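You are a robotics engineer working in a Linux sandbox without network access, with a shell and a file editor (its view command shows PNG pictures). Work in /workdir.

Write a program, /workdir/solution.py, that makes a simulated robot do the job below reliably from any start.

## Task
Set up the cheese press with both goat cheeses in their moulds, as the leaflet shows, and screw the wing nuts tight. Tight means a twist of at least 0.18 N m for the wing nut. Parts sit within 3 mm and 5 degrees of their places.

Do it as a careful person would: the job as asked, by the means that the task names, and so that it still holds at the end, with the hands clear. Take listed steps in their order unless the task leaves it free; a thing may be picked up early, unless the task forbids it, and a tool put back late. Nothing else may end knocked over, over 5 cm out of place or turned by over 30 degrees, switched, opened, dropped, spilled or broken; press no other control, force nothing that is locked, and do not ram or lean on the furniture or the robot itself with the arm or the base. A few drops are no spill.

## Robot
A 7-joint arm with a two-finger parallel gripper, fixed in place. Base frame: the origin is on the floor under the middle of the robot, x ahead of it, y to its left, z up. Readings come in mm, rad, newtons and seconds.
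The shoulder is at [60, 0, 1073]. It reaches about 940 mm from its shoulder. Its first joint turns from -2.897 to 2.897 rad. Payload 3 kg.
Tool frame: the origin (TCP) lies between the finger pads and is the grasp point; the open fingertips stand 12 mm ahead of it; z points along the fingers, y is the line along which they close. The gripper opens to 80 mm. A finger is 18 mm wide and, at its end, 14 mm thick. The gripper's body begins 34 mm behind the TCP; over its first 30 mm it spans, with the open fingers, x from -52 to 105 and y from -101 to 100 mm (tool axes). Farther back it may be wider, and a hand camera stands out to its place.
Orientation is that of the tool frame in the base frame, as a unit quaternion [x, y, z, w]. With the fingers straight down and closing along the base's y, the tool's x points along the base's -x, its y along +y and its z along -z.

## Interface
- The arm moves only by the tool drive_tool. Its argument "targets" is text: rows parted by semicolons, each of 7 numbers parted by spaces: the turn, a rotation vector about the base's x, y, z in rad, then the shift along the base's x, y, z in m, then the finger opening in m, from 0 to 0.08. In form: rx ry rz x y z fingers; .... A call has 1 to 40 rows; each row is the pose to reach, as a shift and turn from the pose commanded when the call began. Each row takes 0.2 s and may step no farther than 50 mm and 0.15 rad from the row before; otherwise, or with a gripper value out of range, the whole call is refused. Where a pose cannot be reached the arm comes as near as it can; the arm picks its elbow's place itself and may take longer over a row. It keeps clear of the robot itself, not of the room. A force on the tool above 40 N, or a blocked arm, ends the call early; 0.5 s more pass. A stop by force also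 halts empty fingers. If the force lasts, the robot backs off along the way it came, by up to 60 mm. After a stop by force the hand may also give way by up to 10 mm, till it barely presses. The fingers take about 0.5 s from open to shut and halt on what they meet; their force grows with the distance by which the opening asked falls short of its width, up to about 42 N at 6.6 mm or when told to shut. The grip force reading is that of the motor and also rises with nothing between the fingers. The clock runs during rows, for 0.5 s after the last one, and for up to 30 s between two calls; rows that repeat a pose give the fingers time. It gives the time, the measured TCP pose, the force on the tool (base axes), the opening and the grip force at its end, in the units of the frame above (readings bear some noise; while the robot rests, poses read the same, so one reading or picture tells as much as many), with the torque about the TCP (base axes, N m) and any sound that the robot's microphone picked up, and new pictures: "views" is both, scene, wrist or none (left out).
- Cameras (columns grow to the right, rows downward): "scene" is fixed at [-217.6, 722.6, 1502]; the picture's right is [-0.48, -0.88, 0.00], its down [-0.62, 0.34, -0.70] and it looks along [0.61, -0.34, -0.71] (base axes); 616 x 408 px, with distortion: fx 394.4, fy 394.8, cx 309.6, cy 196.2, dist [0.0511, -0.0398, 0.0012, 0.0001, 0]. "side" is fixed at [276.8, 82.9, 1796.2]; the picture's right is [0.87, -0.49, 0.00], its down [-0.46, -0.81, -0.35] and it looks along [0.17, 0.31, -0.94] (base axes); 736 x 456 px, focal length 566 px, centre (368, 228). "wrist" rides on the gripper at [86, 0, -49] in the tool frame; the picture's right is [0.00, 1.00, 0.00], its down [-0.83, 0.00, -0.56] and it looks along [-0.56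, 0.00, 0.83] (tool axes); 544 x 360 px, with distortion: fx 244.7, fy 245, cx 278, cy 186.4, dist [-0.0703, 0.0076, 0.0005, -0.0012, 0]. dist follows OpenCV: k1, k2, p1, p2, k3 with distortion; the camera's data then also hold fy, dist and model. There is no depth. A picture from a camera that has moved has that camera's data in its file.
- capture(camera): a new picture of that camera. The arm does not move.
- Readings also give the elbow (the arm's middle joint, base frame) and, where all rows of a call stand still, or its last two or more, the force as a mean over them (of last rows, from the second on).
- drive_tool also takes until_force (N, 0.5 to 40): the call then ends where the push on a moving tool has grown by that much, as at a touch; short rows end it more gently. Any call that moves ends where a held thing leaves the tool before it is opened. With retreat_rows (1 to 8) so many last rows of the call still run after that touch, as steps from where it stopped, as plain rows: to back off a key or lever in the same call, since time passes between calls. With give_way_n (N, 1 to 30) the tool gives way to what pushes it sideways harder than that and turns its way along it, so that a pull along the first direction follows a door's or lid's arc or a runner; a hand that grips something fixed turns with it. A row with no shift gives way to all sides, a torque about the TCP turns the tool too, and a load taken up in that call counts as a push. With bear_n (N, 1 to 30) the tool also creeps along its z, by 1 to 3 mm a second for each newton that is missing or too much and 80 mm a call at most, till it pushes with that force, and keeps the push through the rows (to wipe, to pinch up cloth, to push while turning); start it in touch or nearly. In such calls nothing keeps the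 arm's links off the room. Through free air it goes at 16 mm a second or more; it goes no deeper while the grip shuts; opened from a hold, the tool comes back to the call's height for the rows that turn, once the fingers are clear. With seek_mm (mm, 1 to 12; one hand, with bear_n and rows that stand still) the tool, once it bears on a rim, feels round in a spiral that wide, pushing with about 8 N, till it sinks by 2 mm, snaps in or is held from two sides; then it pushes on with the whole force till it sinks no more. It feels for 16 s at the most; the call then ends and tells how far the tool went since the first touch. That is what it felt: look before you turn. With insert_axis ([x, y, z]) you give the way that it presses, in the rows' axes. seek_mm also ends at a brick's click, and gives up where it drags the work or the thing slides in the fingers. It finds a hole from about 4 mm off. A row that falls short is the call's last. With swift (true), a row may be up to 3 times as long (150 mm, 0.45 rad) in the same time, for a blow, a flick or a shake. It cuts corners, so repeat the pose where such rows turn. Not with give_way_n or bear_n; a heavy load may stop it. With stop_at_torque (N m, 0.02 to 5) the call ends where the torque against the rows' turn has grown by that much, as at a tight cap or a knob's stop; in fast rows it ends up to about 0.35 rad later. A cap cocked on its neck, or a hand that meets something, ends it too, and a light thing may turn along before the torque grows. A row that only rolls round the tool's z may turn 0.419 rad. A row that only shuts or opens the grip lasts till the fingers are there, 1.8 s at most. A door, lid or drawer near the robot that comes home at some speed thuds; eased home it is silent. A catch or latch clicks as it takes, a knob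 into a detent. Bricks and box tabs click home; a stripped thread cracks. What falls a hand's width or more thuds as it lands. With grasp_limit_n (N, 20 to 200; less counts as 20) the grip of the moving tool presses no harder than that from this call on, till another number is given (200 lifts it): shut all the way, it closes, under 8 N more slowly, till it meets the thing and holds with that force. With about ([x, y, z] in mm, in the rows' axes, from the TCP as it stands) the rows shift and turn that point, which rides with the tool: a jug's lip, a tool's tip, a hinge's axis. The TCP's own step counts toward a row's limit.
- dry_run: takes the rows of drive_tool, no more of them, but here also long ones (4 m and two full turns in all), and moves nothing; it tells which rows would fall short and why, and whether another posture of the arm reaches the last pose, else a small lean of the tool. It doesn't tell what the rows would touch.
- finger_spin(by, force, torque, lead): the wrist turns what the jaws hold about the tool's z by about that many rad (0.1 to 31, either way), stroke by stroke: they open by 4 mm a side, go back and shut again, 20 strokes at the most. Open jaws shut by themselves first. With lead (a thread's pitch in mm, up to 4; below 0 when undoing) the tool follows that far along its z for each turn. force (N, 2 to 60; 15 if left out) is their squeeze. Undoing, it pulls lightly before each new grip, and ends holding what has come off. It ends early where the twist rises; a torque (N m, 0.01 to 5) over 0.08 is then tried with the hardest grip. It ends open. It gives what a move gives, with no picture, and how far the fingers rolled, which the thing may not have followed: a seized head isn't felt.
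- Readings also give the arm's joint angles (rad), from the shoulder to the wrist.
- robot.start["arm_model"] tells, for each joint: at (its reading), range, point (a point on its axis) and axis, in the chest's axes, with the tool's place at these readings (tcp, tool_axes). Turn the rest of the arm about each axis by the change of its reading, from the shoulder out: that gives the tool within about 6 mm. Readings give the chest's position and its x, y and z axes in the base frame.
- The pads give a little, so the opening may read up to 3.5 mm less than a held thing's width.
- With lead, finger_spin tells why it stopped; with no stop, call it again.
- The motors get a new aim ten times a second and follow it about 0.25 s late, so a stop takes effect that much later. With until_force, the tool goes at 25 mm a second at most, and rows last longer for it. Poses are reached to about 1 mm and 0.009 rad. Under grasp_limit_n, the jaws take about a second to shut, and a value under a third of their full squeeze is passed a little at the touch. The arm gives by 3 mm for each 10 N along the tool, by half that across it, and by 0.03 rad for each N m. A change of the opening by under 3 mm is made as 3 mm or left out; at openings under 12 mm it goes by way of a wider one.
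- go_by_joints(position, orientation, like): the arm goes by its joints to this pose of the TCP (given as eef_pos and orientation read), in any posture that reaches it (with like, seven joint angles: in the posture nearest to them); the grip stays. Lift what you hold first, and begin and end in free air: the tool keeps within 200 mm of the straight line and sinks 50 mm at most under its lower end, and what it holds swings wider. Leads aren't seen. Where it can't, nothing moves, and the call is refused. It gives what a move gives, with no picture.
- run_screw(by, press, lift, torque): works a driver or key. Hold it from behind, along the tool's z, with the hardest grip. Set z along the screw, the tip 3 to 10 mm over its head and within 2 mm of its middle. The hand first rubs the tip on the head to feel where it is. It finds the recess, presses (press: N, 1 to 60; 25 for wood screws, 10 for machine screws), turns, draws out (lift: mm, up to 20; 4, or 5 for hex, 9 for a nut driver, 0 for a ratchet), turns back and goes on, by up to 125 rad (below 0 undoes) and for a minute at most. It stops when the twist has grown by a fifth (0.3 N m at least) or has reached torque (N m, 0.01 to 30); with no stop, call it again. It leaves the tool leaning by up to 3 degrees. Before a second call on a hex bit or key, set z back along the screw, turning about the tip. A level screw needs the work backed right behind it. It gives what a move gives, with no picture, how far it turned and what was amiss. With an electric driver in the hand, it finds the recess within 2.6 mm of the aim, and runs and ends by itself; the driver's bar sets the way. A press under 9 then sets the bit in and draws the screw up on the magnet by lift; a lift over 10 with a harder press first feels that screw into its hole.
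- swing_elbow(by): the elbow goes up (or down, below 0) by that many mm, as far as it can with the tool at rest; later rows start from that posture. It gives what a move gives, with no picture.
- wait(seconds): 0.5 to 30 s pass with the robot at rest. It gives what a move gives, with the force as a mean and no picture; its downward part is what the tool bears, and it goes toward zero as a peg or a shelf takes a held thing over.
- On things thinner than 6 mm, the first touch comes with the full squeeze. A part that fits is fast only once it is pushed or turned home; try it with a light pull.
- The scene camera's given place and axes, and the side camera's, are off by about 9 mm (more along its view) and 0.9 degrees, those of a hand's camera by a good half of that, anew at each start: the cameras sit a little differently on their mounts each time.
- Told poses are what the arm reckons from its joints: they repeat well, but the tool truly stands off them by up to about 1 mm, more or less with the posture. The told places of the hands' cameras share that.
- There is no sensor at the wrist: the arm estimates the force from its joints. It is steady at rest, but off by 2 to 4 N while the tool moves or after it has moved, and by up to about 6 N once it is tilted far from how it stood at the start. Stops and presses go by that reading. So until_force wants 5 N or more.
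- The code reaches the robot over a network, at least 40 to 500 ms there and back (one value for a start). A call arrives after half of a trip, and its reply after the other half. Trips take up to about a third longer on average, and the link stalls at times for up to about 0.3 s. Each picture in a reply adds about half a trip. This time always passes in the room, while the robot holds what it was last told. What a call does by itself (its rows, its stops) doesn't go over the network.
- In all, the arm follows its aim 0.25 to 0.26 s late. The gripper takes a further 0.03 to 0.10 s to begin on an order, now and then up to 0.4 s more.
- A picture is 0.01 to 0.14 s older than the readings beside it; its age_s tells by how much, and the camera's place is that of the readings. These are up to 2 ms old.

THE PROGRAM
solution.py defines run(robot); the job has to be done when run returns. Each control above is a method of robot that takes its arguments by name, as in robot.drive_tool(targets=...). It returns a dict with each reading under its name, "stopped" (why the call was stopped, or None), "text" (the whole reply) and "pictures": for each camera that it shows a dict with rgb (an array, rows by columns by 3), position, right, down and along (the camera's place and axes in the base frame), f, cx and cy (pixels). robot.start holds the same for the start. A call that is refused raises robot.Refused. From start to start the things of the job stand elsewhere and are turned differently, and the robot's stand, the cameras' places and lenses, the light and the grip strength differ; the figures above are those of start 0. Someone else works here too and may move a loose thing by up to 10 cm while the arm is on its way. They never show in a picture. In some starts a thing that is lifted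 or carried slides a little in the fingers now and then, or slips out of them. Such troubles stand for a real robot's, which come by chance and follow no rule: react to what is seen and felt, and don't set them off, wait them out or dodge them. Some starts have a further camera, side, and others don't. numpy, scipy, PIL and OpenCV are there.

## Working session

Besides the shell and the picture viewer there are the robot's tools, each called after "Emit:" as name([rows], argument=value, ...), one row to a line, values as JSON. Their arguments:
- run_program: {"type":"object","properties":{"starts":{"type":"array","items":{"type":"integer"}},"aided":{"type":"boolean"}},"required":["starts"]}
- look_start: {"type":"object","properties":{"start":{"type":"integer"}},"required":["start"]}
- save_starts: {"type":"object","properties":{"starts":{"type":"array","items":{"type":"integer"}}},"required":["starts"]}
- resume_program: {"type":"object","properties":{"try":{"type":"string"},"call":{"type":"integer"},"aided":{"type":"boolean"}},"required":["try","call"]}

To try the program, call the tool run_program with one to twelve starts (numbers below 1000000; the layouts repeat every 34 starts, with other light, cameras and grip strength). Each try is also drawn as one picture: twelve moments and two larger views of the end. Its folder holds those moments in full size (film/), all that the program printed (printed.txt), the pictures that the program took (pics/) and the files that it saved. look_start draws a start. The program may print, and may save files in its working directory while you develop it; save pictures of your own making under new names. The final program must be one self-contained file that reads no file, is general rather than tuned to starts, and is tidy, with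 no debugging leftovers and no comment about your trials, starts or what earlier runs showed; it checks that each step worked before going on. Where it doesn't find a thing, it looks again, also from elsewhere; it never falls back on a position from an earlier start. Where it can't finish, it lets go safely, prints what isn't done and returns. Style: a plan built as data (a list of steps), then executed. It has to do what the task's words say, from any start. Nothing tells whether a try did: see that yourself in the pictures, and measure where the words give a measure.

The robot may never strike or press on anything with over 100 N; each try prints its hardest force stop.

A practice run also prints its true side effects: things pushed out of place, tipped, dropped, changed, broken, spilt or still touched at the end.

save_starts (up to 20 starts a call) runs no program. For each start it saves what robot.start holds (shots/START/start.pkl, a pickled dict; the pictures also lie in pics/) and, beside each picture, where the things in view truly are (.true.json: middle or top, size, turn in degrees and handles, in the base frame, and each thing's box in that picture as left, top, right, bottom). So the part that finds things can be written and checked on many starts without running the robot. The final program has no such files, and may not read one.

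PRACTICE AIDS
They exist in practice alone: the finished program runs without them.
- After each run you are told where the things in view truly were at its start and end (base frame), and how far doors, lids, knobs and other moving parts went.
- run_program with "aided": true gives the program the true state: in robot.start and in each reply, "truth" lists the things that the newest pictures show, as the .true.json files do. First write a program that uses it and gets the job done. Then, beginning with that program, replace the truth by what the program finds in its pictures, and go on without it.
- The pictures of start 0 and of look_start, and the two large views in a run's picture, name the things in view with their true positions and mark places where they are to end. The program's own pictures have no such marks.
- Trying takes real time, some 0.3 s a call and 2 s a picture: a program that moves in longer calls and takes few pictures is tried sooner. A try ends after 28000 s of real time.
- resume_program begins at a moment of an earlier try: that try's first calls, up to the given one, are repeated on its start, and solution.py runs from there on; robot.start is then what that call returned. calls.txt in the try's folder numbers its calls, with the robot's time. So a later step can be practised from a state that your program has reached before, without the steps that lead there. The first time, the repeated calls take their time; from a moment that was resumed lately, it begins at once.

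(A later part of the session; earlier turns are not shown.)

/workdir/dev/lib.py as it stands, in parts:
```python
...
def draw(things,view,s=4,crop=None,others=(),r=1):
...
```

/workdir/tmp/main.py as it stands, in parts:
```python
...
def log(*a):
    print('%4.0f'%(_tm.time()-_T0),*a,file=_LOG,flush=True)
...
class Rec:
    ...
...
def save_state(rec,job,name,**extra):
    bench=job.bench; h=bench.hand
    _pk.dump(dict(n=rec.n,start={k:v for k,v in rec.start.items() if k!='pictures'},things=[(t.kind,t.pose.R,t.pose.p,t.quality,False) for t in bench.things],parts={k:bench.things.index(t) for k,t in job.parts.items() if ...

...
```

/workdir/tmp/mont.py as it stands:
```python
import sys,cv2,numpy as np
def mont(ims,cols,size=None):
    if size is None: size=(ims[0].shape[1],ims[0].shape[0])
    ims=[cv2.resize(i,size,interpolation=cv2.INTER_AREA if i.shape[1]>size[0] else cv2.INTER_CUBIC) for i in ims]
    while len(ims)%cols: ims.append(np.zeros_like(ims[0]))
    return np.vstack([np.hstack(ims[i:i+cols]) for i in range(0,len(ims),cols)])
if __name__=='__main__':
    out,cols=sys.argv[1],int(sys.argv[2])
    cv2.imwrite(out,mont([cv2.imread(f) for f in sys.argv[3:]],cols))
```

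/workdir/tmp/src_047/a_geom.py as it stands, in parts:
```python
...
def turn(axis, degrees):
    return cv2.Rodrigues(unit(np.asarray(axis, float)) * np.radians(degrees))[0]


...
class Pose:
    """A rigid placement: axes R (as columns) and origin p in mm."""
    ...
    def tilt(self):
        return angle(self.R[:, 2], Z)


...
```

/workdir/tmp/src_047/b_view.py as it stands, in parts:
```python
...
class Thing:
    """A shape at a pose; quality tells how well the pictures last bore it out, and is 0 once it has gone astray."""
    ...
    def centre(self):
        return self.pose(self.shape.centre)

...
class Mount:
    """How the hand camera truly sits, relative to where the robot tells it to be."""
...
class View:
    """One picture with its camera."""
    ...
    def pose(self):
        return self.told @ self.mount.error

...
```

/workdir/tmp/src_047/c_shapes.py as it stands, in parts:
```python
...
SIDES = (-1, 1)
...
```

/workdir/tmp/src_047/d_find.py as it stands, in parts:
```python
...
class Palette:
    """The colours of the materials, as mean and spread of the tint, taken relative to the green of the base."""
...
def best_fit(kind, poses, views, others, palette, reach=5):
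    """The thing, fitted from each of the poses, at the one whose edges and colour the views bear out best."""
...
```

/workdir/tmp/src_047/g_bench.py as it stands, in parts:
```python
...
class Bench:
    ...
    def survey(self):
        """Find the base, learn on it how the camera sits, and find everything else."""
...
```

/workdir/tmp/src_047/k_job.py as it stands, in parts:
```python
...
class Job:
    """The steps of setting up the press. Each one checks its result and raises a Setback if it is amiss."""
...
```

Emit:
run_program(starts=[176,177,178,179,180,181,182,183,184,185,186,187])

```text
start 176: the program ran to its end; ended at 1079 s after 351 calls; force stops 0; side effects: none; picture: runs/048_start176/film.png
truly, at the start (base frame, mm): cheese press base middle [586.0, 325.0, 802.0], turned -44.0 degrees; whey pan middle [287.0, 506.0, 756.0], turned 174.0 degrees; cheese mould middle [350.0, 667.0, 775.0], turned 58.0 degrees; fresh goat cheese middle [767.0, 194.0, 765.0], turned 38.0 degrees; wooden follower middle [930.0, 166.0, 766.0], turned 56.0 degrees; cheese mould middle [519.0, 502.0, 775.0], turned -31.0 degrees; fresh goat cheese middle [768.0, 89.0, 765.0], turned -45.0 degrees; wooden follower middle [868.0, 120.0, 768.0], turned -17.0 degrees; pressure bar middle [482.0, 630.0, 763.0], turned -45.0 degrees; wing nut middle [801.0, 298.0, 757.0], turned 124.0 degrees; wing nut middle [722.0, 257.0, 750.0], turned -146.0 degrees; mould board middle [414.0, 563.0, 748.0], turned -45.0 degrees
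truly, at the end (base frame, mm): cheese press base middle [586.0, 325.0, 802.0], turned -44.0 degrees; whey pan middle [586.0, 325.0, 764.0], turned 135.0 degrees; cheese mould middle [616.0, 295.0, 786.0], turned 172.0 degrees; fresh goat cheese middle [615.0, 296.0, 780.0], turned 159.0 degrees; wooden follower middle [616.0, 295.0, 817.0], turned -19.0 degrees; cheese mould middle [555.0, 354.0, 786.0], turned -85.0 degrees; fresh goat cheese middle [556.0, 354.0, 780.0], turned -114.0 degrees; wooden follower middle [556.0, 355.0, 817.0], turned 167.0 degrees; pressure bar middle [587.0, 325.0, 844.0], turned -44.0 degrees; wing nut middle [659.0, 254.0, 863.0], turned -41.0 degrees; wing nut middle [513.0, 396.0, 863.0], turned -31.0 degrees; cheese press leaflet middle [750.0, 573.0, 873.0], turned -47.0 degrees; mould board middle [414.0, 563.0, 748.0], turned -45.0 degrees; curd board middle [787.0, 166.0, 744.0], turned -44.0 degrees
Trying to set a wing nut on the right rod: the nut can't be put down as it is held.
Looking for the nut again.
The nut took a twist of 0.48 N m.
The nut took a twist of 0.44 N m.
The press is set up and both nuts are tight.

start 177: the program ran to its end; ended at 852 s after 272 calls; force stops 0; side effects: none; picture: runs/048_start177/film.png
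truly, at the start (base frame, mm): cheese press base middle [597.0, -85.0, 802.0], turned -94.0 degrees; whey pan middle [533.0, 202.0, 757.0], turned 79.0 degrees; cheese mould middle [657.0, 302.0, 775.0], turned 82.0 degrees; fresh goat cheese middle [618.0, -332.0, 765.0], turned -101.0 degrees; wooden follower middle [724.0, -223.0, 765.0], turned -94.0 degrees; cheese mould middle [658.0, 127.0, 775.0], turned 124.0 degrees; fresh goat cheese middle [754.0, -382.0, 763.0], turned -9.0 degrees; wooden follower middle [629.0, -422.0, 768.0], turned -141.0 degrees; pressure bar middle [736.0, 205.0, 763.0], turned -90.0 degrees; wing nut middle [713.0, -290.0, 760.0], turned -90.0 degrees; wing nut middle [753.0, -297.0, 750.0], turned -82.0 degrees; mould board middle [641.0, 205.0, 748.0], turned -90.0 degrees; cheese press leaflet middle [890.0, -62.0, 873.0], turned -88.0 degrees; curd board middle [631.0, -335.0, 744.0], turned -90.0 degrees
truly, at the end (base frame, mm): cheese press base middle [597.0, -85.0, 802.0], turned -94.0 degrees; whey pan middle [597.0, -85.0, 764.0], turned 86.0 degrees; cheese mould middle [594.0, -127.0, 786.0], turned 145.0 degrees; fresh goat cheese middle [600.0, -42.0, 780.0], turned 91.0 degrees; wooden follower middle [600.0, -43.0, 817.0], turned 164.0 degrees; cheese mould middle [601.0, -43.0, 786.0], turned -47.0 degrees; fresh goat cheese middle [594.0, -128.0, 780.0], turned -73.0 degrees; wooden follower middle [595.0, -128.0, 817.0], turned 39.0 degrees; pressure bar middle [598.0, -84.0, 844.0], turned -94.0 degrees; wing nut middle [604.0, 17.0, 863.0], turned 97.0 degrees; wing nut middle [590.0, -187.0, 862.0], turned -130.0 degrees; cheese press leaflet middle [890.0, -62.0, 873.0], turned -88.0 degrees; mould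 board middle [641.0, 205.0, 748.0], turned -90.0 degrees; curd board middle [631.0, -335.0, 744.0], turned -90.0 degrees
The nut took a twist of 0.64 N m.
The nut took a twist of 0.43 N m.
The press is set up and both nuts are tight.

start 178: the program ran to its end; ended at 1109 s after 364 calls; force stops 0; side effects: none; picture: runs/048_start178/film.png
truly, at the start (base frame, mm): cheese press base middle [536.0, 363.0, 802.0], turned -44.0 degrees; whey pan middle [227.0, 559.0, 756.0], turned -25.0 degrees; cheese mould middle [288.0, 704.0, 774.0], turned 48.0 degrees; fresh goat cheese middle [669.0, 188.0, 765.0], turned -45.0 degrees; wooden follower middle [696.0, 280.0, 768.0], turned 28.0 degrees; cheese mould middle [431.0, 572.0, 775.0], turned -45.0 degrees; fresh goat cheese middle [733.0, 124.0, 765.0], turned -45.0 degrees; wooden follower middle [822.0, 188.0, 768.0], turned -160.0 degrees; pressure bar middle [490.0, 618.0, 763.0], turned -39.0 degrees; wing nut middle [797.0, 345.0, 750.0], turned 161.0 degrees; wing nut middle [850.0, 258.0, 757.0], turned -159.0 degrees; curd board middle [754.0, 209.0, 744.0], turned -45.0 degrees
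truly, at the end (base frame, mm): cheese press base middle [537.0, 363.0, 802.0], turned -44.0 degrees; whey pan middle [537.0, 363.0, 764.0], turned -44.0 degrees; cheese mould middle [567.0, 335.0, 786.0], turned 40.0 degrees; fresh goat cheese middle [508.0, 392.0, 780.0], turned 141.0 degrees; wooden follower middle [509.0, 392.0, 817.0], turned -104.0 degrees; cheese mould middle [508.0, 392.0, 786.0], turned -54.0 degrees; fresh goat cheese middle [567.0, 334.0, 780.0], turned -103.0 degrees; wooden follower middle [568.0, 335.0, 817.0], turned -9.0 degrees; pressure bar middle [538.0, 363.0, 844.0], turned 136.0 degrees; wing nut middle [610.0, 291.0, 863.0], turned 90.0 degrees; wing nut middle [464.0, 434.0, 863.0], turned -33.0 degrees; cheese press leaflet middle [756.0, 569.0, 873.0], turned -45.0 degrees; curd board middle [754.0, 209.0, 744.0], turned -45.0 degrees; mould board middle [379.0, 598.0, 748.0], turned -45.0 degrees
Looking for the mould again.
Trying to set a wing nut on the left rod: the hand was stopped on its way (stopped in row 13: the held thing left the tool; the commanded pose is now the measured one).
Looking for the nut again.
Looking for the nut again.
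The nut took a twist of 0.51 N m.
The nut took a twist of 0.49 N m.
The press is set up and both nuts are tight.

start 179: the program ran to its end; ended at 1121 s after 342 calls; force stops 0; side effects: none; picture: runs/048_start179/film.png
truly, at the start (base frame, mm): cheese press base middle [594.0, -94.0, 802.0], turned -89.0 degrees; whey pan middle [527.0, 288.0, 757.0], turned 79.0 degrees; cheese mould middle [525.0, 104.0, 775.0], turned -133.0 degrees; fresh goat cheese middle [556.0, -290.0, 765.0], turned -90.0 degrees; wooden follower middle [639.0, -290.0, 768.0], turned -90.0 degrees; cheese mould middle [647.0, 334.0, 775.0], turned -156.0 degrees; fresh goat cheese middle [705.0, -303.0, 765.0], turned -78.0 degrees; wooden follower middle [628.0, -393.0, 768.0], turned 83.0 degrees; pressure bar middle [770.0, 262.0, 758.0], turned 105.0 degrees; wing nut middle [729.0, -442.0, 749.0], turned -1.0 degrees; wing nut middle [519.0, -439.0, 749.0], turned -150.0 degrees; curd board middle [631.0, -335.0, 744.0], turned -90.0 degrees
truly, at the end (base frame, mm): cheese press base middle [594.0, -94.0, 802.0], turned -89.0 degrees; whey pan middle [594.0, -93.0, 764.0], turned 91.0 degrees; cheese mould middle [593.0, -52.0, 786.0], turned 93.0 degrees; fresh goat cheese middle [593.0, -52.0, 780.0], turned 174.0 degrees; wooden follower middle [593.0, -51.0, 817.0], turned -121.0 degrees; cheese mould middle [594.0, -136.0, 786.0], turned -136.0 degrees; fresh goat cheese middle [594.0, -136.0, 780.0], turned 68.0 degrees; wooden follower middle [595.0, -136.0, 817.0], turned -63.0 degrees; pressure bar middle [595.0, -93.0, 844.0], turned 90.0 degrees; wing nut middle [595.0, -196.0, 863.0], turned -175.0 degrees; wing nut middle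 [593.0, 8.0, 863.0], turned -90.0 degrees; cheese press leaflet middle [909.0, -90.0, 873.0], turned -93.0 degrees; curd board middle [631.0, -334.0, 744.0], turned -90.0 degrees; mould board middle [641.0, 205.0, 748.0], turned -90.0 degrees
The nut took a twist of 0.53 N m.
The nut took a twist of 0.51 N m.
The press is set up and both nuts are tight.

start 180: the program ran to its end; ended at 1334 s after 403 calls; force stops 0; side effects: none; picture: runs/048_start180/film.png
truly, at the start (base frame, mm): cheese press base middle [596.0, -26.0, 802.0], turned -92.0 degrees; whey pan middle [521.0, 257.0, 757.0], turned -65.0 degrees; cheese mould middle [679.0, 333.0, 775.0], turned 1.0 degrees; fresh goat cheese middle [556.0, -240.0, 765.0], turned -90.0 degrees; wooden follower middle [627.0, -224.0, 768.0], turned -112.0 degrees; cheese mould middle [669.0, 225.0, 775.0], turned -48.0 degrees; fresh goat cheese middle [703.0, -232.0, 765.0], turned 92.0 degrees; wooden follower middle [639.0, -330.0, 768.0], turned -90.0 degrees; pressure bar middle [736.0, 255.0, 763.0], turned -90.0 degrees; wing nut middle [709.0, -337.0, 757.0], turned 171.0 degrees; wing nut middle [510.0, -392.0, 749.0], turned 133.0 degrees; mould board middle [641.0, 255.0, 748.0], turned -90.0 degrees
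truly, at the end (base frame, mm): cheese press base middle [596.0, -26.0, 802.0], turned -92.0 degrees; whey pan middle [597.0, -25.0, 764.0], turned -92.0 degrees; cheese mould middle [595.0, -68.0, 786.0], turned -32.0 degrees; fresh goat cheese middle [598.0, 17.0, 780.0], turned -75.0 degrees; wooden follower middle [599.0, 17.0, 817.0], turned -153.0 degrees; cheese mould middle [598.0, 17.0, 786.0], turned -73.0 degrees; fresh goat cheese middle [594.0, -67.0, 780.0], turned -135.0 degrees; wooden follower middle [596.0, -68.0, 817.0], turned -39.0 degrees; pressure bar middle [597.0, -26.0, 844.0], turned -92.0 degrees; wing nut middle [593.0, -128.0, 862.0], turned 178.0 degrees; wing nut middle [599.0, 76.0, 864.0], turned 125.0 degrees; cheese press leaflet middle [883.0, -3.0, 873.0], turned -91.0 degrees; mould board middle [641.0, 255.0, 748.0], turned -90.0 degrees; curd board middle [631.0, -285.0, 744.0], turned -90.0 degrees
Trying to put a follower on the right cheese: the hand was stopped on its way (stopped in row 15: the held thing left the tool; the commanded pose is now the measured one).
Looking for the follower again.
Trying to put a follower on the right cheese: what looked like the follower is not it.
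Looking for the follower again.
Trying to put a follower on the right cheese: what looked like the follower is not it.
Looking for the follower again.
Moving the follower to where it can be taken.
The nut took a twist of 0.42 N m.
The nut took a twist of 0.42 N m.
The press is set up and both nuts are tight.

start 181: the program ran to its end; ended at 985 s after 358 calls; force stops 0; side effects: none; picture: runs/048_start181/film.png
truly, at the start (base frame, mm): cheese press base middle [581.0, 71.0, 802.0], turned -86.0 degrees; whey pan middle [521.0, 341.0, 757.0], turned -161.0 degrees; cheese mould middle [659.0, 410.0, 775.0], turned -90.0 degrees; fresh goat cheese middle [556.0, -140.0, 765.0], turned -90.0 degrees; wooden follower middle [639.0, -140.0, 768.0], turned -90.0 degrees; cheese mould middle [659.0, 300.0, 775.0], turned -90.0 degrees; fresh goat cheese middle [556.0, -230.0, 765.0], turned -90.0 degrees; wooden follower middle [670.0, -288.0, 766.0], turned -146.0 degrees; pressure bar middle [780.0, 425.0, 751.0], turned 92.0 degrees; wing nut middle [742.0, -102.0, 757.0], turned 57.0 degrees; wing nut middle [742.0, -247.0, 757.0], turned -179.0 degrees; mould board middle [641.0, 355.0, 748.0], turned -90.0 degrees
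truly, at the end (base frame, mm): cheese press base middle [581.0, 71.0, 802.0], turned -86.0 degrees; whey pan middle [581.0, 71.0, 764.0], turned -85.0 degrees; cheese mould middle [585.0, 29.0, 786.0], turned -57.0 degrees; fresh goat cheese middle [578.0, 113.0, 780.0], turned -178.0 degrees; wooden follower middle [578.0, 114.0, 817.0], turned -132.0 degrees; cheese mould middle [578.0, 113.0, 786.0], turned 94.0 degrees; fresh goat cheese middle [583.0, 29.0, 780.0], turned 61.0 degrees; wooden follower middle [584.0, 28.0, 816.0], turned -166.0 degrees; pressure bar middle [582.0, 72.0, 844.0], turned 94.0 degrees; wing nut middle [588.0, -31.0, 862.0], turned 161.0 degrees; wing nut middle [573.0, 172.0, 863.0], turned -95.0 degrees; cheese press leaflet middle [896.0, 45.0, 873.0], turned -92.0 degrees; mould board middle [642.0, 355.0, 748.0], turned -90.0 degrees; curd board middle [631.0, -185.0, 744.0], turned -90.0 degrees
Trying to set a wing nut on the left rod: the nut can't be put down as it now sits in the fingers.
Looking for the nut again.
The nut took a twist of 0.43 N m.
The nut took a twist of 0.42 N m.
The press is set up and both nuts are tight.

start 182: the program ran to its end; ended at 1012 s after 330 calls; force stops 0; side effects: none; picture: runs/048_start182/film.png
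truly, at the start (base frame, mm): cheese press base middle [378.0, 552.0, 802.0], turned -43.0 degrees; whey pan middle [156.0, 662.0, 757.0], turned -99.0 degrees; cheese mould middle [100.0, 806.0, 775.0], turned -40.0 degrees; fresh goat cheese middle [492.0, 365.0, 765.0], turned -45.0 degrees; wooden follower middle [551.0, 424.0, 768.0], turned -45.0 degrees; cheese mould middle [254.0, 749.0, 775.0], turned -45.0 degrees; fresh goat cheese middle [556.0, 301.0, 765.0], turned -45.0 degrees; wooden follower middle [635.0, 366.0, 768.0], turned 18.0 degrees; pressure bar middle [269.0, 842.0, 763.0], turned -45.0 degrees; wing nut middle [602.0, 210.0, 749.0], turned -170.0 degrees; wing nut middle [731.0, 414.0, 749.0], turned 145.0 degrees; curd board middle [577.0, 386.0, 744.0], turned -45.0 degrees
truly, at the end (base frame, mm): cheese press base middle [378.0, 552.0, 802.0], turned -43.0 degrees; whey pan middle [378.0, 552.0, 764.0], turned -43.0 degrees; cheese mould middle [409.0, 523.0, 786.0], turned -131.0 degrees; fresh goat cheese middle [347.0, 581.0, 780.0], turned -15.0 degrees; wooden follower middle [348.0, 581.0, 817.0], turned -58.0 degrees; cheese mould middle [347.0, 581.0, 786.0], turned -60.0 degrees; fresh goat cheese middle [409.0, 523.0, 780.0], turned 92.0 degrees; wooden follower middle [410.0, 523.0, 817.0], turned 21.0 degrees; pressure bar middle [380.0, 552.0, 844.0], turned -43.0 degrees; wing nut middle [303.0, 621.0, 863.0], turned 127.0 degrees; wing nut middle [454.0, 483.0, 862.0], turned -23.0 degrees; cheese press leaflet middle [596.0, 744.0, 873.0], turned -47.0 degrees; mould board middle [202.0, 775.0, 748.0], turned -45.0 degrees; curd board middle [577.0, 386.0, 744.0], turned -45.0 degrees
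The nut took a twist of 0.43 N m.
The nut took a twist of 0.43 N m.
The press is set up and both nuts are tight.

start 183: the program ran to its end; ended at 898 s after 323 calls; force stops 0; side effects: none; picture: runs/048_start183/film.png
truly, at the start (base frame, mm): cheese press base middle [595.0, -88.0, 802.0], turned -93.0 degrees; whey pan middle [518.0, 231.0, 757.0], turned 157.0 degrees; cheese mould middle [653.0, 288.0, 775.0], turned 6.0 degrees; fresh goat cheese middle [556.0, -290.0, 765.0], turned -90.0 degrees; wooden follower middle [639.0, -290.0, 768.0], turned -90.0 degrees; cheese mould middle [659.0, 150.0, 775.0], turned -90.0 degrees; fresh goat cheese middle [556.0, -380.0, 765.0], turned -90.0 degrees; wooden follower middle [617.0, -395.0, 768.0], turned 3.0 degrees; pressure bar middle [741.0, 181.0, 763.0], turned -91.0 degrees; wing nut middle [704.0, -254.0, 757.0], turned -97.0 degrees; wing nut middle [762.0, -250.0, 752.0], turned -95.0 degrees; curd board middle [631.0, -335.0, 744.0], turned -90.0 degrees
truly, at the end (base frame, mm): cheese press base middle [594.0, -88.0, 802.0], turned -93.0 degrees; whey pan middle [595.0, -89.0, 764.0], turned 87.0 degrees; cheese mould middle [593.0, -131.0, 786.0], turned -81.0 degrees; fresh goat cheese middle [592.0, -131.0, 780.0], turned -106.0 degrees; wooden follower middle [598.0, -47.0, 817.0], turned -62.0 degrees; cheese mould middle [598.0, -47.0, 786.0], turned 100.0 degrees; fresh goat cheese middle [596.0, -45.0, 780.0], turned 150.0 degrees; wooden follower middle [593.0, -132.0, 817.0], turned -159.0 degrees; pressure bar middle [595.0, -88.0, 844.0], turned -93.0 degrees; wing nut middle [600.0, 13.0, 864.0], turned -146.0 degrees; wing nut middle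 [589.0, -190.0, 862.0], turned 3.0 degrees; curd board middle [631.0, -335.0, 744.0], turned -90.0 degrees; cheese press leaflet middle [893.0, -86.0, 873.0], turned -86.0 degrees; mould board middle [641.0, 205.0, 748.0], turned -90.0 degrees
Trying to put a cheese into the left mould: the hand was stopped on its way (stopped in row 4: the held thing left the tool; the commanded pose is now the measured one).
Looking for the cheese again.
The nut took a twist of 0.42 N m.
The nut took a twist of 0.46 N m.
The press is set up and both nuts are tight.

start 184: the program ran to its end; ended at 919 s after 312 calls; force stops 0; side effects: none; picture: runs/048_start184/film.png
truly, at the start (base frame, mm): cheese press base middle [580.0, -84.0, 802.0], turned -93.0 degrees; whey pan middle [521.0, 163.0, 757.0], turned 65.0 degrees; cheese mould middle [661.0, 273.0, 775.0], turned -92.0 degrees; fresh goat cheese middle [556.0, -290.0, 765.0], turned -90.0 degrees; wooden follower middle [624.0, -291.0, 768.0], turned -159.0 degrees; cheese mould middle [644.0, 195.0, 775.0], turned 145.0 degrees; fresh goat cheese middle [733.0, -283.0, 765.0], turned 175.0 degrees; wooden follower middle [644.0, -371.0, 768.0], turned 90.0 degrees; pressure bar middle [736.0, 215.0, 763.0], turned -92.0 degrees; wing nut middle [565.0, -442.0, 749.0], turned -171.0 degrees; wing nut middle [732.0, -399.0, 757.0], turned -138.0 degrees; curd board middle [631.0, -335.0, 744.0], turned -90.0 degrees; cheese press leaflet middle [903.0, -39.0, 873.0], turned -90.0 degrees
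truly, at the end (base frame, mm): cheese press base middle [581.0, -83.0, 802.0], turned -94.0 degrees; whey pan middle [581.0, -83.0, 764.0], turned 86.0 degrees; cheese mould middle [579.0, -125.0, 786.0], turned 14.0 degrees; fresh goat cheese middle [584.0, -41.0, 780.0], turned -81.0 degrees; wooden follower middle [584.0, -42.0, 817.0], turned 177.0 degrees; cheese mould middle [583.0, -41.0, 786.0], turned -21.0 degrees; fresh goat cheese middle [578.0, -125.0, 780.0], turned 17.0 degrees; wooden follower middle [579.0, -126.0, 817.0], turned -119.0 degrees; pressure bar middle [581.0, -83.0, 844.0], turned -94.0 degrees; wing nut middle [588.0, 18.0, 863.0], turned 96.0 degrees; wing nut middle [574.0, -185.0, 863.0], turned 90.0 degrees; cheese press leaflet middle [903.0, -39.0, 873.0], turned -90.0 degrees; curd board middle [632.0, -334.0, 744.0], turned -90.0 degrees; mould board middle [641.0, 219.0, 748.0], turned -92.0 degrees
Trying to put a cheese into the right mould: the hand was stopped on its way (stopped in row 5: the held thing left the tool; the commanded pose is now the measured one).
Looking for the cheese again.
The nut took a twist of 0.43 N m.
The nut took a twist of 0.42 N m.
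The press is set up and both nuts are tight.

start 185: the program ran to its end; ended at 992 s after 346 calls; force stops 0; side effects: none; picture: runs/048_start185/film.png
truly, at the start (base frame, mm): cheese press base middle [512.0, 406.0, 802.0], turned -42.0 degrees; whey pan middle [230.0, 593.0, 757.0], turned 119.0 degrees; cheese mould middle [332.0, 652.0, 775.0], turned 125.0 degrees; fresh goat cheese middle [633.0, 224.0, 765.0], turned -45.0 degrees; wooden follower middle [739.0, 260.0, 768.0], turned 7.0 degrees; cheese mould middle [282.0, 723.0, 775.0], turned -64.0 degrees; fresh goat cheese middle [697.0, 160.0, 765.0], turned -45.0 degrees; wooden follower middle [774.0, 180.0, 768.0], turned 106.0 degrees; pressure bar middle [411.0, 701.0, 763.0], turned -45.0 degrees; wing nut middle [661.0, 318.0, 757.0], turned 49.0 degrees; wing nut middle [818.0, 322.0, 749.0], turned -117.0 degrees; mould board middle [343.0, 634.0, 748.0], turned -45.0 degrees
truly, at the end (base frame, mm): cheese press base middle [513.0, 406.0, 802.0], turned -42.0 degrees; whey pan middle [513.0, 407.0, 764.0], turned 138.0 degrees; cheese mould middle [482.0, 434.0, 786.0], turned -96.0 degrees; fresh goat cheese middle [546.0, 379.0, 780.0], turned 132.0 degrees; wooden follower middle [482.0, 434.0, 817.0], turned -1.0 degrees; cheese mould middle [544.0, 379.0, 786.0], turned 35.0 degrees; fresh goat cheese middle [482.0, 435.0, 780.0], turned -84.0 degrees; wooden follower middle [545.0, 379.0, 817.0], turned -87.0 degrees; pressure bar middle [514.0, 407.0, 844.0], turned -42.0 degrees; wing nut middle [436.0, 474.0, 863.0], turned 97.0 degrees; wing nut middle [589.0, 338.0, 863.0], turned -76.0 degrees; mould board middle [343.0, 634.0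, 748.0], turned -45.0 degrees; cheese press leaflet middle [696.0, 656.0, 873.0], turned -49.0 degrees; curd board middle [718.0, 245.0, 744.0], turned -45.0 degrees
Trying to put a cheese into the left mould: the cheese did not come up as it was held.
Looking for the cheese again.
Looking for the nut again.
The nut took a twist of 0.42 N m.
The nut took a twist of 0.47 N m.
The press is set up and both nuts are tight.

start 186: the program ran to its end; ended at 544 s after 177 calls; force stops 0; side effects: none; picture: runs/048_start186/film.png
truly, at the start (base frame, mm): cheese press base middle [611.0, -137.0, 802.0], turned -98.0 degrees; whey pan middle [607.0, 73.0, 757.0], turned 175.0 degrees; cheese mould middle [625.0, 187.0, 775.0], turned -170.0 degrees; fresh goat cheese middle [556.0, -340.0, 765.0], turned -90.0 degrees; wooden follower middle [657.0, -329.0, 768.0], turned -47.0 degrees; cheese mould middle [623.0, 303.0, 773.0], turned -118.0 degrees; fresh goat cheese middle [556.0, -430.0, 765.0], turned -90.0 degrees; wooden follower middle [639.0, -430.0, 768.0], turned -90.0 degrees; pressure bar middle [737.0, 162.0, 763.0], turned -90.0 degrees; wing nut middle [717.0, -430.0, 757.0], turned 134.0 degrees; wing nut middle [737.0, -306.0, 757.0], turned -74.0 degrees; curd board middle [631.0, -385.0, 744.0], turned -90.0 degrees
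truly, at the end (base frame, mm): cheese press base middle [611.0, -137.0, 802.0], turned -98.0 degrees; whey pan middle [611.0, -137.0, 764.0], turned -97.0 degrees; cheese mould middle [616.0, -95.0, 786.0], turned 46.0 degrees; fresh goat cheese middle [616.0, -95.0, 780.0], turned -78.0 degrees; wooden follower middle [616.0, -95.0, 817.0], turned 157.0 degrees; cheese mould middle [606.0, -178.0, 786.0], turned -131.0 degrees; fresh goat cheese middle [605.0, -180.0, 780.0], turned 61.0 degrees; wooden follower middle [607.0, -179.0, 817.0], turned -9.0 degrees; pressure bar middle [756.0, 154.0, 766.0], turned -70.0 degrees; wing nut middle [715.0, -428.0, 757.0], turned 134.0 degrees; wing nut middle [736.0, -302.0, 757.0], turned -75.0 degrees; mould board middle [642.0, 161.0, 748.0], turned -90.0 degrees; cheese press leaflet middle [898.0, -149.0, 873.0], turned -90.0 degrees
Looking for the mould again.
Trying to put a follower on the right cheese: the hand was stopped on its way (stopped in row 11: the held thing left the tool; the commanded pose is now the measured one).
Looking for the follower again.
Trying to lay the bar over the rods: the hand was stopped on its way (stopped in row 5: the held thing left the tool; the commanded pose is now the measured one).
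Looking for the bar again.
Trying to lay the bar over the rods: the bar lies where the fingers can't take it.
Trying to lay the bar over the rods: the bar lies where the fingers can't take it.
Trying to lay the bar over the rods: the bar lies where the fingers can't take it.
Trying to lay the bar over the rods: the bar lies where the fingers can't take it.
Trying to lay the bar over the rods: the bar lies where the fingers can't take it.
Trying to lay the bar over the rods: the bar lies where the fingers can't take it.
Trying to lay the bar over the rods: the bar lies where the fingers can't take it.
Not done: lay the bar over the rods; set a wing nut on the left rod; set a wing nut on the right rod; run the left nut down to the bar; run the right nut down to the bar; tighten the right nut; tighten the left nut; check the finished press

start 187: the program ran to its end; ended at 1008 s after 314 calls; force stops 0; side effects: none; picture: runs/048_start187/film.png
truly, at the start (base frame, mm): cheese press base middle [467.0, 425.0, 802.0], turned -45.0 degrees; whey pan middle [253.0, 554.0, 757.0], turned 114.0 degrees; cheese mould middle [266.0, 722.0, 775.0], turned -44.0 degrees; fresh goat cheese middle [638.0, 392.0, 761.0], turned -141.0 degrees; wooden follower middle [738.0, 382.0, 768.0], turned -34.0 degrees; cheese mould middle [356.0, 628.0, 775.0], turned -64.0 degrees; fresh goat cheese middle [662.0, 195.0, 765.0], turned -45.0 degrees; wooden follower middle [718.0, 268.0, 768.0], turned 165.0 degrees; pressure bar middle [313.0, 764.0, 763.0], turned 134.0 degrees; wing nut middle [808.0, 336.0, 749.0], turned -13.0 degrees; wing nut middle [645.0, 292.0, 757.0], turned 132.0 degrees; mould board middle [293.0, 671.0, 748.0], turned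 -44.0 degrees
truly, at the end (base frame, mm): cheese press base middle [466.0, 428.0, 802.0], turned -47.0 degrees; whey pan middle [467.0, 429.0, 764.0], turned 133.0 degrees; cheese mould middle [495.0, 398.0, 786.0], turned 52.0 degrees; fresh goat cheese middle [495.0, 398.0, 780.0], turned 174.0 degrees; wooden follower middle [496.0, 398.0, 817.0], turned 141.0 degrees; cheese mould middle [439.0, 459.0, 786.0], turned 82.0 degrees; fresh goat cheese middle [438.0, 458.0, 780.0], turned 136.0 degrees; wooden follower middle [438.0, 459.0, 817.0], turned 169.0 degrees; pressure bar middle [466.0, 428.0, 844.0], turned 133.0 degrees; wing nut middle [536.0, 354.0, 863.0], turned -27.0 degrees; wing nut middle [397.0, 503.0, 863.0], turned -114.0 degrees; curd board middle [683.0, 280.0, 744.0], turned -45.0 degrees; cheese press leaflet middle [645.0, 700.0, 873.0], turned -47.0 degrees; mould board middle [293.0, 671.0, 748.0], turned -44.0 degrees
The nut took a twist of 0.56 N m.
The nut took a twist of 0.42 N m.
The press is set up and both nuts are tight.
```

View /workdir/runs/048_start186/film.png

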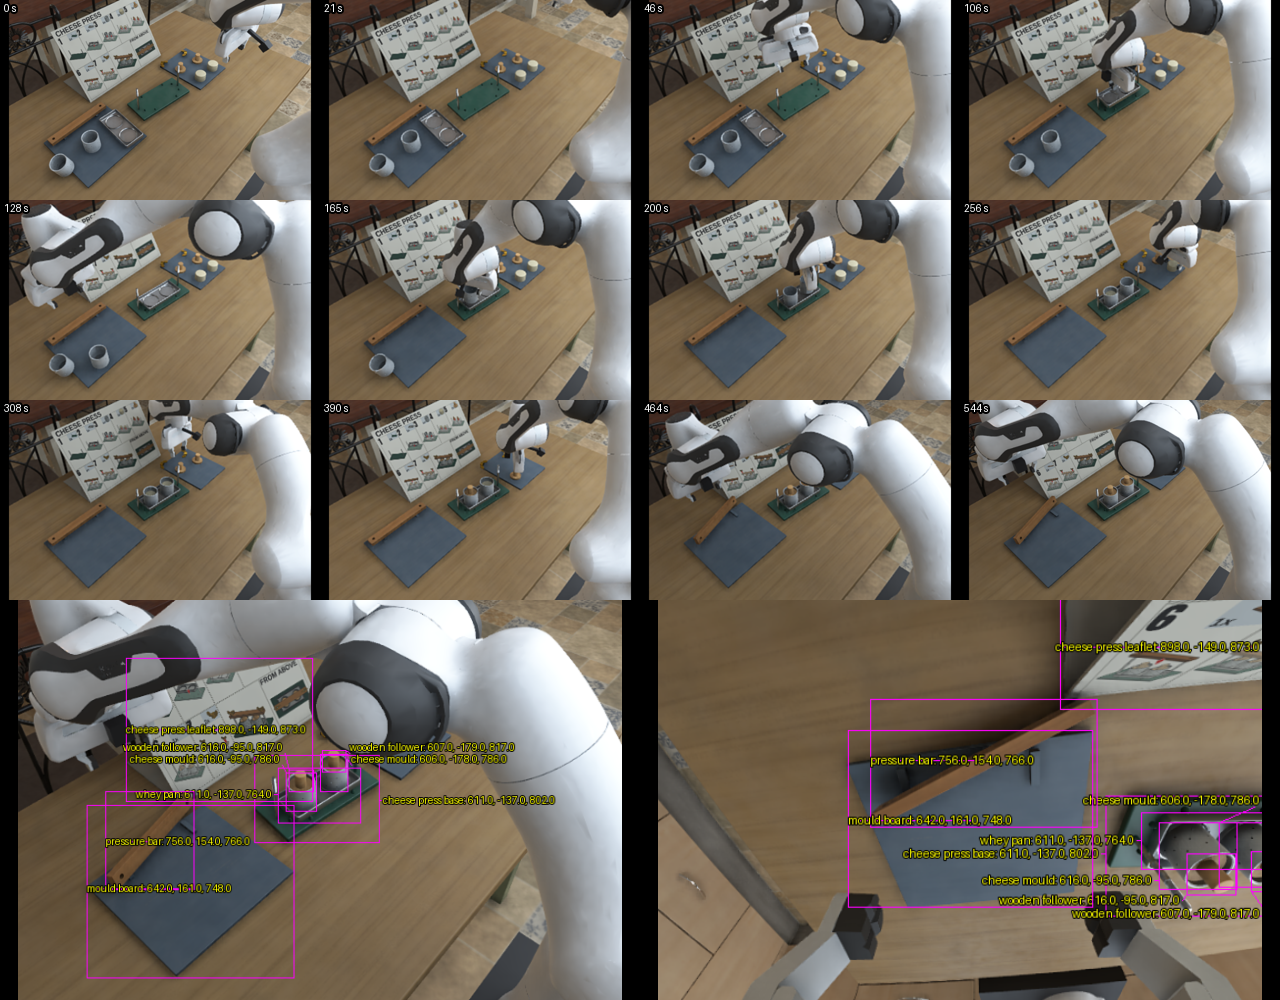

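```bash
cd /workdir; tail -42 runs/048_start186/calls.txt | cut -c1-150; ls runs/048_start186/pics | tail -8; cat src/c_shapes.py
```

```text
136 433.9 s drive_tool
137 435.5 s drive_tool
138 437.3 s drive_tool
139 438.7 s drive_tool
140 439.8 s drive_tool
141 442.1 s drive_tool
142 446.8 s drive_tool
143 454.3 s drive_tool
144 455.6 s swing_elbow
145 456.9 s swing_elbow
146 457.1 s capture
147 463.7 s drive_tool
148 467.4 s drive_tool
149 471.0 s drive_tool
150 474.7 s drive_tool
151 478.6 s drive_tool
152 479.6 s drive_tool
153 481.2 s drive_tool
154 484.9 s drive_tool
155 489.0 s drive_tool
156 490.1 s drive_tool
157 491.6 s drive_tool
158 495.3 s drive_tool
159 499.2 s drive_tool
160 500.2 s drive_tool
161 501.8 s drive_tool
162 505.6 s drive_tool
163 509.7 s drive_tool
164 510.8 s drive_tool
165 512.3 s drive_tool
166 516.1 s drive_tool
167 519.9 s drive_tool
168 521.0 s drive_tool
169 522.6 s drive_tool
170 526.4 s drive_tool
171 530.8 s drive_tool
172 531.9 s drive_tool
173 533.6 s drive_tool
174 537.4 s drive_tool
175 541.4 s drive_tool
176 542.4 s drive_tool
177 544.1 s drive_tool
206_wrist.json
206_wrist.png
207_wrist.json
207_wrist.png
210_wrist.json
210_wrist.png
211_wrist.json
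211_wrist.png


# ---------------------------------------------------------------- the kit, in mm

TABLE_Z, LOOSE_HEIGHT, LEAFLET_H = 740.0, 70.0, 266.0
BOARD_H, BASE_H, ROD_X, ROD_TOP = 8.0, 14.5, 102.0, 124.0
FLOOR_H, SEAT_X = 2.7, 42.0
THREAD_PITCH = 1.25
NUT_ROLL, NUT_SLUMP = 17.8, 125.0    # how a nut lies: rolled onto one wing tip, or tilted onto both
MOULD_H, CHEESE_H, FOLLOWER_H, BAR_H = 55.0, 34.0, 40.0, 14.0
SIDES = (-1, 1)
REVERSIBLE = ("cheese", "bar")
WING = [(9, 2.5), (17.2, 5.3), (23, 15), (22, 23.2), (15.2, 24), (9, 14.5)]


def base_solids():
    plate = Convex(np.vstack([box((-120, 120), (-55, 55), (2.5, BASE_H - 2)).corners,
                              box((-118, 118), (-53, 53), (0.5, BASE_H)).corners]))
    rods = [lathe([(3.9, BASE_H), (3.9, ROD_TOP - 2), (2.6, ROD_TOP - 0.5)], (s * ROD_X, 0), 12) for s in SIDES]
    pegs = [lathe([(4, BASE_H), (4, BASE_H + 3.5), (1, BASE_H + 7.5)], (a * x, b * y), 8)
            for a in SIDES for b in SIDES for x, y in ((88, 22), (55, 44))]
    return [[piece] for piece in [plate] + rods + pegs]


class Kind:
    """A kind of thing: its shape and how to look for it.

    levels: heights over the table at which it stands; sections: heights of its telling cross-sections;
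    yaws: its headings; tumbles: the tilts at which it may lie when it is not upright;
    hollows: how much the edges of its hollows count, where its outline counts 1."""

    def __init__(self, solids, spacing, levels=(0, BOARD_H), sections=(), yaws=(0,), tumbles=(), hollows=0.5):
        self.shape, self.hollows = Shape(solids, spacing), hollows
        self.levels, self.sections, self.yaws, self.tumbles = levels, sections, yaws, tumbles
        self.flat = len(levels) == 1


KINDS = {
    "finger": Kind([[box((-9, 9), (0, 14), (-8, 12))],
                    [Convex([(x, y, z) for x in (-10.5, 10.5)
                             for y, z in ((4, -8), (16, -8), (26, -30), (26, -42), (0, -42), (0, -30))])]], 5),
    "base": Kind(base_solids(), 4, (0,), (11,), range(0, 180, 5)),
    "leaflet": Kind([[Convex([(x, y, z) for x in (-210, 210)
                              for y, z in ((0, 1.5), (3, 0), (146, LEAFLET_H), (149, LEAFLET_H - 1.5))])]],
                    12, (0,), (3, 25, 60), range(-45, 46, 3)),
    "mould board": Kind([[box((-130, 130), (-125, 125), (0, BOARD_H))]]
                        + [[box((s * 70 - 5, s * 70 + 5), (75, 115), (BOARD_H, 16))] for s in SIDES],
                        6, (0,), (7,), range(-44, 45, 4)),
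    "curd board": Kind([[box((-95, 95), (-115, 115), (0, BOARD_H))]], 6, (0,), (7,), range(-44, 45, 4)),
    "pan": Kind([[slab(166, 78, 0, 18, 4), slab(162, 74, FLOOR_H, 18, 2)]]
                + [[cylinder(31.2, FLOOR_H, 10, (s * SEAT_X, 0)), lathe([(30.2, FLOOR_H), (30.9, 10)], (s * SEAT_X, 0))]
                   for s in SIDES], 4, sections=(17,), yaws=range(0, 180, 6)),
    "mould": Kind([[lathe([(26.5, 0), (28.1, 2), (28.1, MOULD_H)]), cylinder(25, 4.5, MOULD_H)]],
                  4, sections=(54,), tumbles=(90,)),
    "cheese": Kind([[lathe([(radius, z) for radius, inset in ((20, 0), (22.1, 0.9), (23, 3))
                            for z in (inset, CHEESE_H - inset)])]], 4, sections=(31,), tumbles=(90,)),
    "bar": Kind([[box((-118, 118), (-15, 15), (0, BAR_H))]
                 + [cylinder(4.75, 0, BAR_H, (s * ROD_X, 0), 16) for s in SIDES]],
                4, (0, BOARD_H, 16), (13,), range(0, 180, 4), hollows=4.0),
    "follower": Kind([[lathe([(22.8, 0), (24.1, 1.8), (24.1, 9.3)])],
                      [lathe([(11, 9.3), (11, FOLLOWER_H - 1.5), (9.5, FOLLOWER_H)], sides=24)]],
                     3, sections=(8, 38), tumbles=(112,)),
    "nut": Kind([[cylinder(9.4, 0, 13.2, sides=20), cylinder(4.4, 0, 13.2, sides=12)]]
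                + [[Convex([(s * x, y, z) for x, z in WING for y in (-1.9, 1.9)])] for s in SIDES],
                2, tumbles=(0, 90, NUT_SLUMP, 165)),
}
```

```bash
cd /workdir && cat tmp/m2.py tmp/m4.py; cat dev/full.py; cat > dev/survey_only.py <<'E'

def run(robot):
    rec=Rec(robot); job=Job(rec); job.survey(); save_state(rec,job,'survey',step='set the pan on the base'); rec.save()
E
cat src/z_run.py dev/trace.py dev/survey_only.py > tmp/main.py; ./build.sh tmp/main.py
```

```text
import sys,resource; sys.path.insert(0,'/workdir/dev')
from mock import *
rs=lambda:resource.getrusage(resource.RUSAGE_SELF).ru_maxrss//1024
def state(run,n):
    P=f'/workdir/runs/{run}/state_{n}.pkl'; st=pickle.load(open(P,'rb'))['start']
    robot=Mock(st); stub(robot); rec,job,_=S.load_state(robot,P); return job
if __name__=='__main__':
    job=state('026_start24',129); b=job.bench
    nut=min(b.of_kind('nut'),key=lambda t:abs(t.pose.p[1]+341))
    c=nut.centre(); nut.pose=nut.pose.nudged(np.r_[np.radians([0.1,16.5,-0.4]),0,0,0]); nut.pose.p+=np.array([612.6,-341,756.8])-nut.centre()
    print(rs()); t=time.time()
    g,grip=job.mover.choose(nut,S.chain([job.goal('nut',-1)],job.stages(nut)))
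    print(rs(),time.time()-t,g.guides,grip.width)
# coverage of dropped parts around the finished press
import sys; sys.path.insert(0,'/workdir/tmp')
from m2 import *
np.set_printoptions(precision=0,suppress=True,linewidth=200)
rng=np.random.default_rng(int(sys.argv[1])); kind=sys.argv[2]
import glob,re
res=[]
for trial in range(int(sys.argv[3])):
    d=rng.choice(['026_start22','026_start23','026_start25','026_start26','026_start27','026_start28','026_start30','026_start32','026_start11'])
    what={'nut':'set a wing nut on the left','follower':'put a follower on the right','cheese':'put a cheese into the right','mould':'stand the right mould'}[kind]
    n=int(re.search('STEP '+what+r'.* call (\d+)',open(f'/workdir/runs/{d}/log.txt').read())[1])
    job=state(d,n); b=job.bench; m=job.mover
    t=[x for x in b.of_kind(kind) if x not in job.parts.values()][0]; rel=b.relief(t)
    while True:
        u,v=rng.uniform(-175,175),rng.uniform(-110,110)
        if kind=='nut': R=turn(Z,rng.uniform(0,360))@[turn(X,90)@turn(Z,17.8),turn(X,90)@turn(Z,-17.8),turn(X,123),np.eye(3)][rng.choice(4,p=(.35,.35,.15,.15))]
        else: R=turn(Z,rng.uniform(0,360))@[np.eye(3),turn(X,112 if kind=='follower' else 90)][rng.choice(2)]
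        p=Pose(R,b.base.pose((u,v,0))-R@t.shape.centre); pts=p(t.shape.points); p.p[2]+=rel.shortfall(pts,0); h=p(t.shape.points)[:,2].min()-740
        level=rel.heights(pts)[...,0]
        if h<16 and np.abs(level-740-h).max()<1.5 and np.hypot(max(abs(u)-120,0),max(abs(v)-55,0))<t.shape.radius+15: break
    t.pose=p; out=[]; t0=time.time()
    for _ in range(4):
        g,grip=m.choose(t,S.chain([job.goal(kind,1)],job.stages(t)))
        if g: out.append('final' if g.guides else 'rest'); break
        c,tool,sh,drag=min(m.shoves(t,b.relief(),b.relief(t)),key=lambda w:w[0],default=[np.inf]*4)
        if c==np.inf: out.append('STUCK'); break
        out.append('drag' if drag else 'push'); t.pose=t.pose.shifted(sh*0.85); t.pose.p[2]+=rel.shortfall(t.pose(t.shape.points),0)
    print(d[4:],'u%.0f v%.0f h%.0f tilt%.0f'%(u,v,h,p.tilt()),*out,'%.0fs'%(time.time()-t0),flush=True)

_run=run
def run(robot):
    rec=Rec(robot); jobs=[]
    init=Job.__init__
    def keep(s,r): init(s,r); jobs.append(s)
    Job.__init__=keep
    g=guarded
    def traced(robot,what,action,*a):
        log('STEP',what,'call',rec.n)
        if jobs[0].bench.base and not jobs[0].mover.held: save_state(rec,jobs[0],str(rec.n),step=what)
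        return g(robot,what,action,*a)
    globals()['guarded']=traced
    try: _run(rec)
    except Exception:
        import traceback; print(traceback.format_exc()[-900:])
    log('END',[(t['name'][-4:],t['centre'],t['tilt']) for t in rec.truth]); rec.save()
```

Emit:
run_program(starts=[186])

```text
start 186: the program ran to its end; ended at 45 s after 13 calls; force stops 0; side effects: none; picture: runs/049_start186/film.png
truly, at the start (base frame, mm): cheese press base middle [611.0, -137.0, 802.0], turned -98.0 degrees; whey pan middle [607.0, 73.0, 757.0], turned 175.0 degrees; cheese mould middle [625.0, 187.0, 775.0], turned -170.0 degrees; fresh goat cheese middle [556.0, -340.0, 765.0], turned -90.0 degrees; wooden follower middle [657.0, -329.0, 768.0], turned -47.0 degrees; cheese mould middle [623.0, 303.0, 773.0], turned -118.0 degrees; fresh goat cheese middle [556.0, -430.0, 765.0], turned -90.0 degrees; wooden follower middle [639.0, -430.0, 768.0], turned -90.0 degrees; pressure bar middle [737.0, 162.0, 763.0], turned -90.0 degrees; wing nut middle [717.0, -430.0, 757.0], turned 134.0 degrees; wing nut middle [737.0, -306.0, 757.0], turned -74.0 degrees; curd board middle [631.0, -385.0, 744.0], turned -90.0 degrees
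truly, at the end (base frame, mm): cheese press base middle [611.0, -137.0, 802.0], turned -98.0 degrees; whey pan middle [607.0, 73.0, 757.0], turned 175.0 degrees; cheese mould middle [625.0, 187.0, 775.0], turned -170.0 degrees; fresh goat cheese middle [556.0, -340.0, 765.0], turned -90.0 degrees; wooden follower middle [657.0, -329.0, 768.0], turned -47.0 degrees; cheese mould middle [623.0, 303.0, 773.0], turned -118.0 degrees; fresh goat cheese middle [556.0, -430.0, 765.0], turned -90.0 degrees; wooden follower middle [639.0, -430.0, 768.0], turned -90.0 degrees; pressure bar middle [737.0, 162.0, 763.0], turned -90.0 degrees; wing nut middle [717.0, -430.0, 757.0], turned 134.0 degrees; wing nut middle [737.0, -306.0, 757.0], turned -74.0 degrees; curd board middle [631.0, -385.0, 744.0], turned -90.0 degrees; cheese press leaflet middle [898.0, -149.0, 873.0], turned -90.0 degrees; mould board middle [642.0, 161.0, 748.0], turned -90.0 degrees
```

```bash
cd /workdir; cat > tmp/s186.py <<'E'
import sys; sys.path.insert(0,'/workdir/dev')
from lib import *
S=pickle.load(open('runs/049_start186/state_survey.pkl','rb')); M=Mount(); M.error=Pose(*S['mount']); P=Palette(); P.green=S['green']; P.tints=S['tints']
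th=[]
for k,R,p,q,_ in S['things']:
    t=Thing(k,Pose(R,p)); t.quality=q; th.append(t)
of=lambda k:[t for t in th if t.kind==k]
base=of('base')[0]; parts={}
for k,sides,sp,z in (('pan',[0],0,15),('mould',SIDES,42,18.5),('cheese',SIDES,42,23),('follower',SIDES,42,57)):
    for t,s in zip(of(k),sides): t.pose=Pose(base.pose.R,base.pose((s*sp,0,z))); parts[k,s]=th.index(t)
V=[]
for n in (206,207,210,211):
    f=f'runs/048_start186/pics/{n}_wrist'; j=json.load(open(f+'.json')); V.append(View(dict(j,rgb=cv2.imread(f+'.png')[...,::-1]),M,80))
bar=of('bar')[0]; others=[t for t in th if t is not bar]
R=turn(Z,-70)@turn(X,90); poses=[Pose(R2,np.array([756,154,766.])-R2@bar.shape.centre) for R2 in [turn(Z,-70)@turn(Y,b)@turn(X,a) for a in range(40,141,10) for b in (-4,0,4)]]
f=best_fit('bar',poses,V,others,P); print(f.quality,f.centre(),f.pose.tilt(),f.pose.R.round(2)); bar.pose=f.pose; bar.quality=f.quality
S['things']=[(t.kind,t.pose.R,t.pose.p,t.quality,False) for t in th]; S['parts']=parts; S['step']='lay the bar over the rods'; S['n']=147; S['opening']=80.0
pickle.dump(S,open('runs/048_start186/state_147.pkl','wb'))
open('runs/048_start186/log.txt','w').write(' 0 #147 drive 1 t464 \n')
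ims=[draw([bar]+of('mould board')+of('leaflet'),v,s=2) for v in V[:2]]
cv2.imwrite('tmp/v186.png',np.hstack([np.asarray(i) for i in ims])[...,::-1] if isinstance(ims[0],np.ndarray) else np.hstack([np.asarray(i) for i in ims])[...,::-1])
E
python3 tmp/s186.py; sed -n 1,15p dev/lib.py
```

```text
0.8518378911544182 [757.309 153.501 766.106] 77.72703631243508 [[ 0.34  0.23 -0.91]
 [-0.94  0.   -0.35]
 [-0.08  0.97  0.21]]
import sys,pickle,glob,time; sys.path[:0]=['/workdir/dev','/workdir/tmp']
exec(compile(''.join(open(f).read() for f in sorted(glob.glob('/workdir/src/[a-y]_*.py'))),'all','exec'))
from mont import mont
np.set_printoptions(precision=3,suppress=True,linewidth=200)
def draw(things,view,s=4,crop=None,others=(),r=1):
    im=cv2.resize(view.rgb[...,::-1].astype(np.uint8),None,fx=s,fy=s,interpolation=cv2.INTER_CUBIC); al=[]
    for t in things:
        c=Contour(t,view,others); al.append(c.uv)
        for u in (c.uv+.5)*s-.5: cv2.circle(im,(int(round(u[0])),int(round(u[1]))),r,(0,0,255),-1)
    if crop:
        al=np.vstack(al)
        if len(al)==0: return im[:100,:100]*0
        c=(al.min(0)+al.max(0))/2*s; h=int((al.max(0)-al.min(0)).max()*s/2+crop*s)
        im=cv2.getRectSubPix(im,(2*h,2*h),tuple(map(float,c)))
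    return im
```

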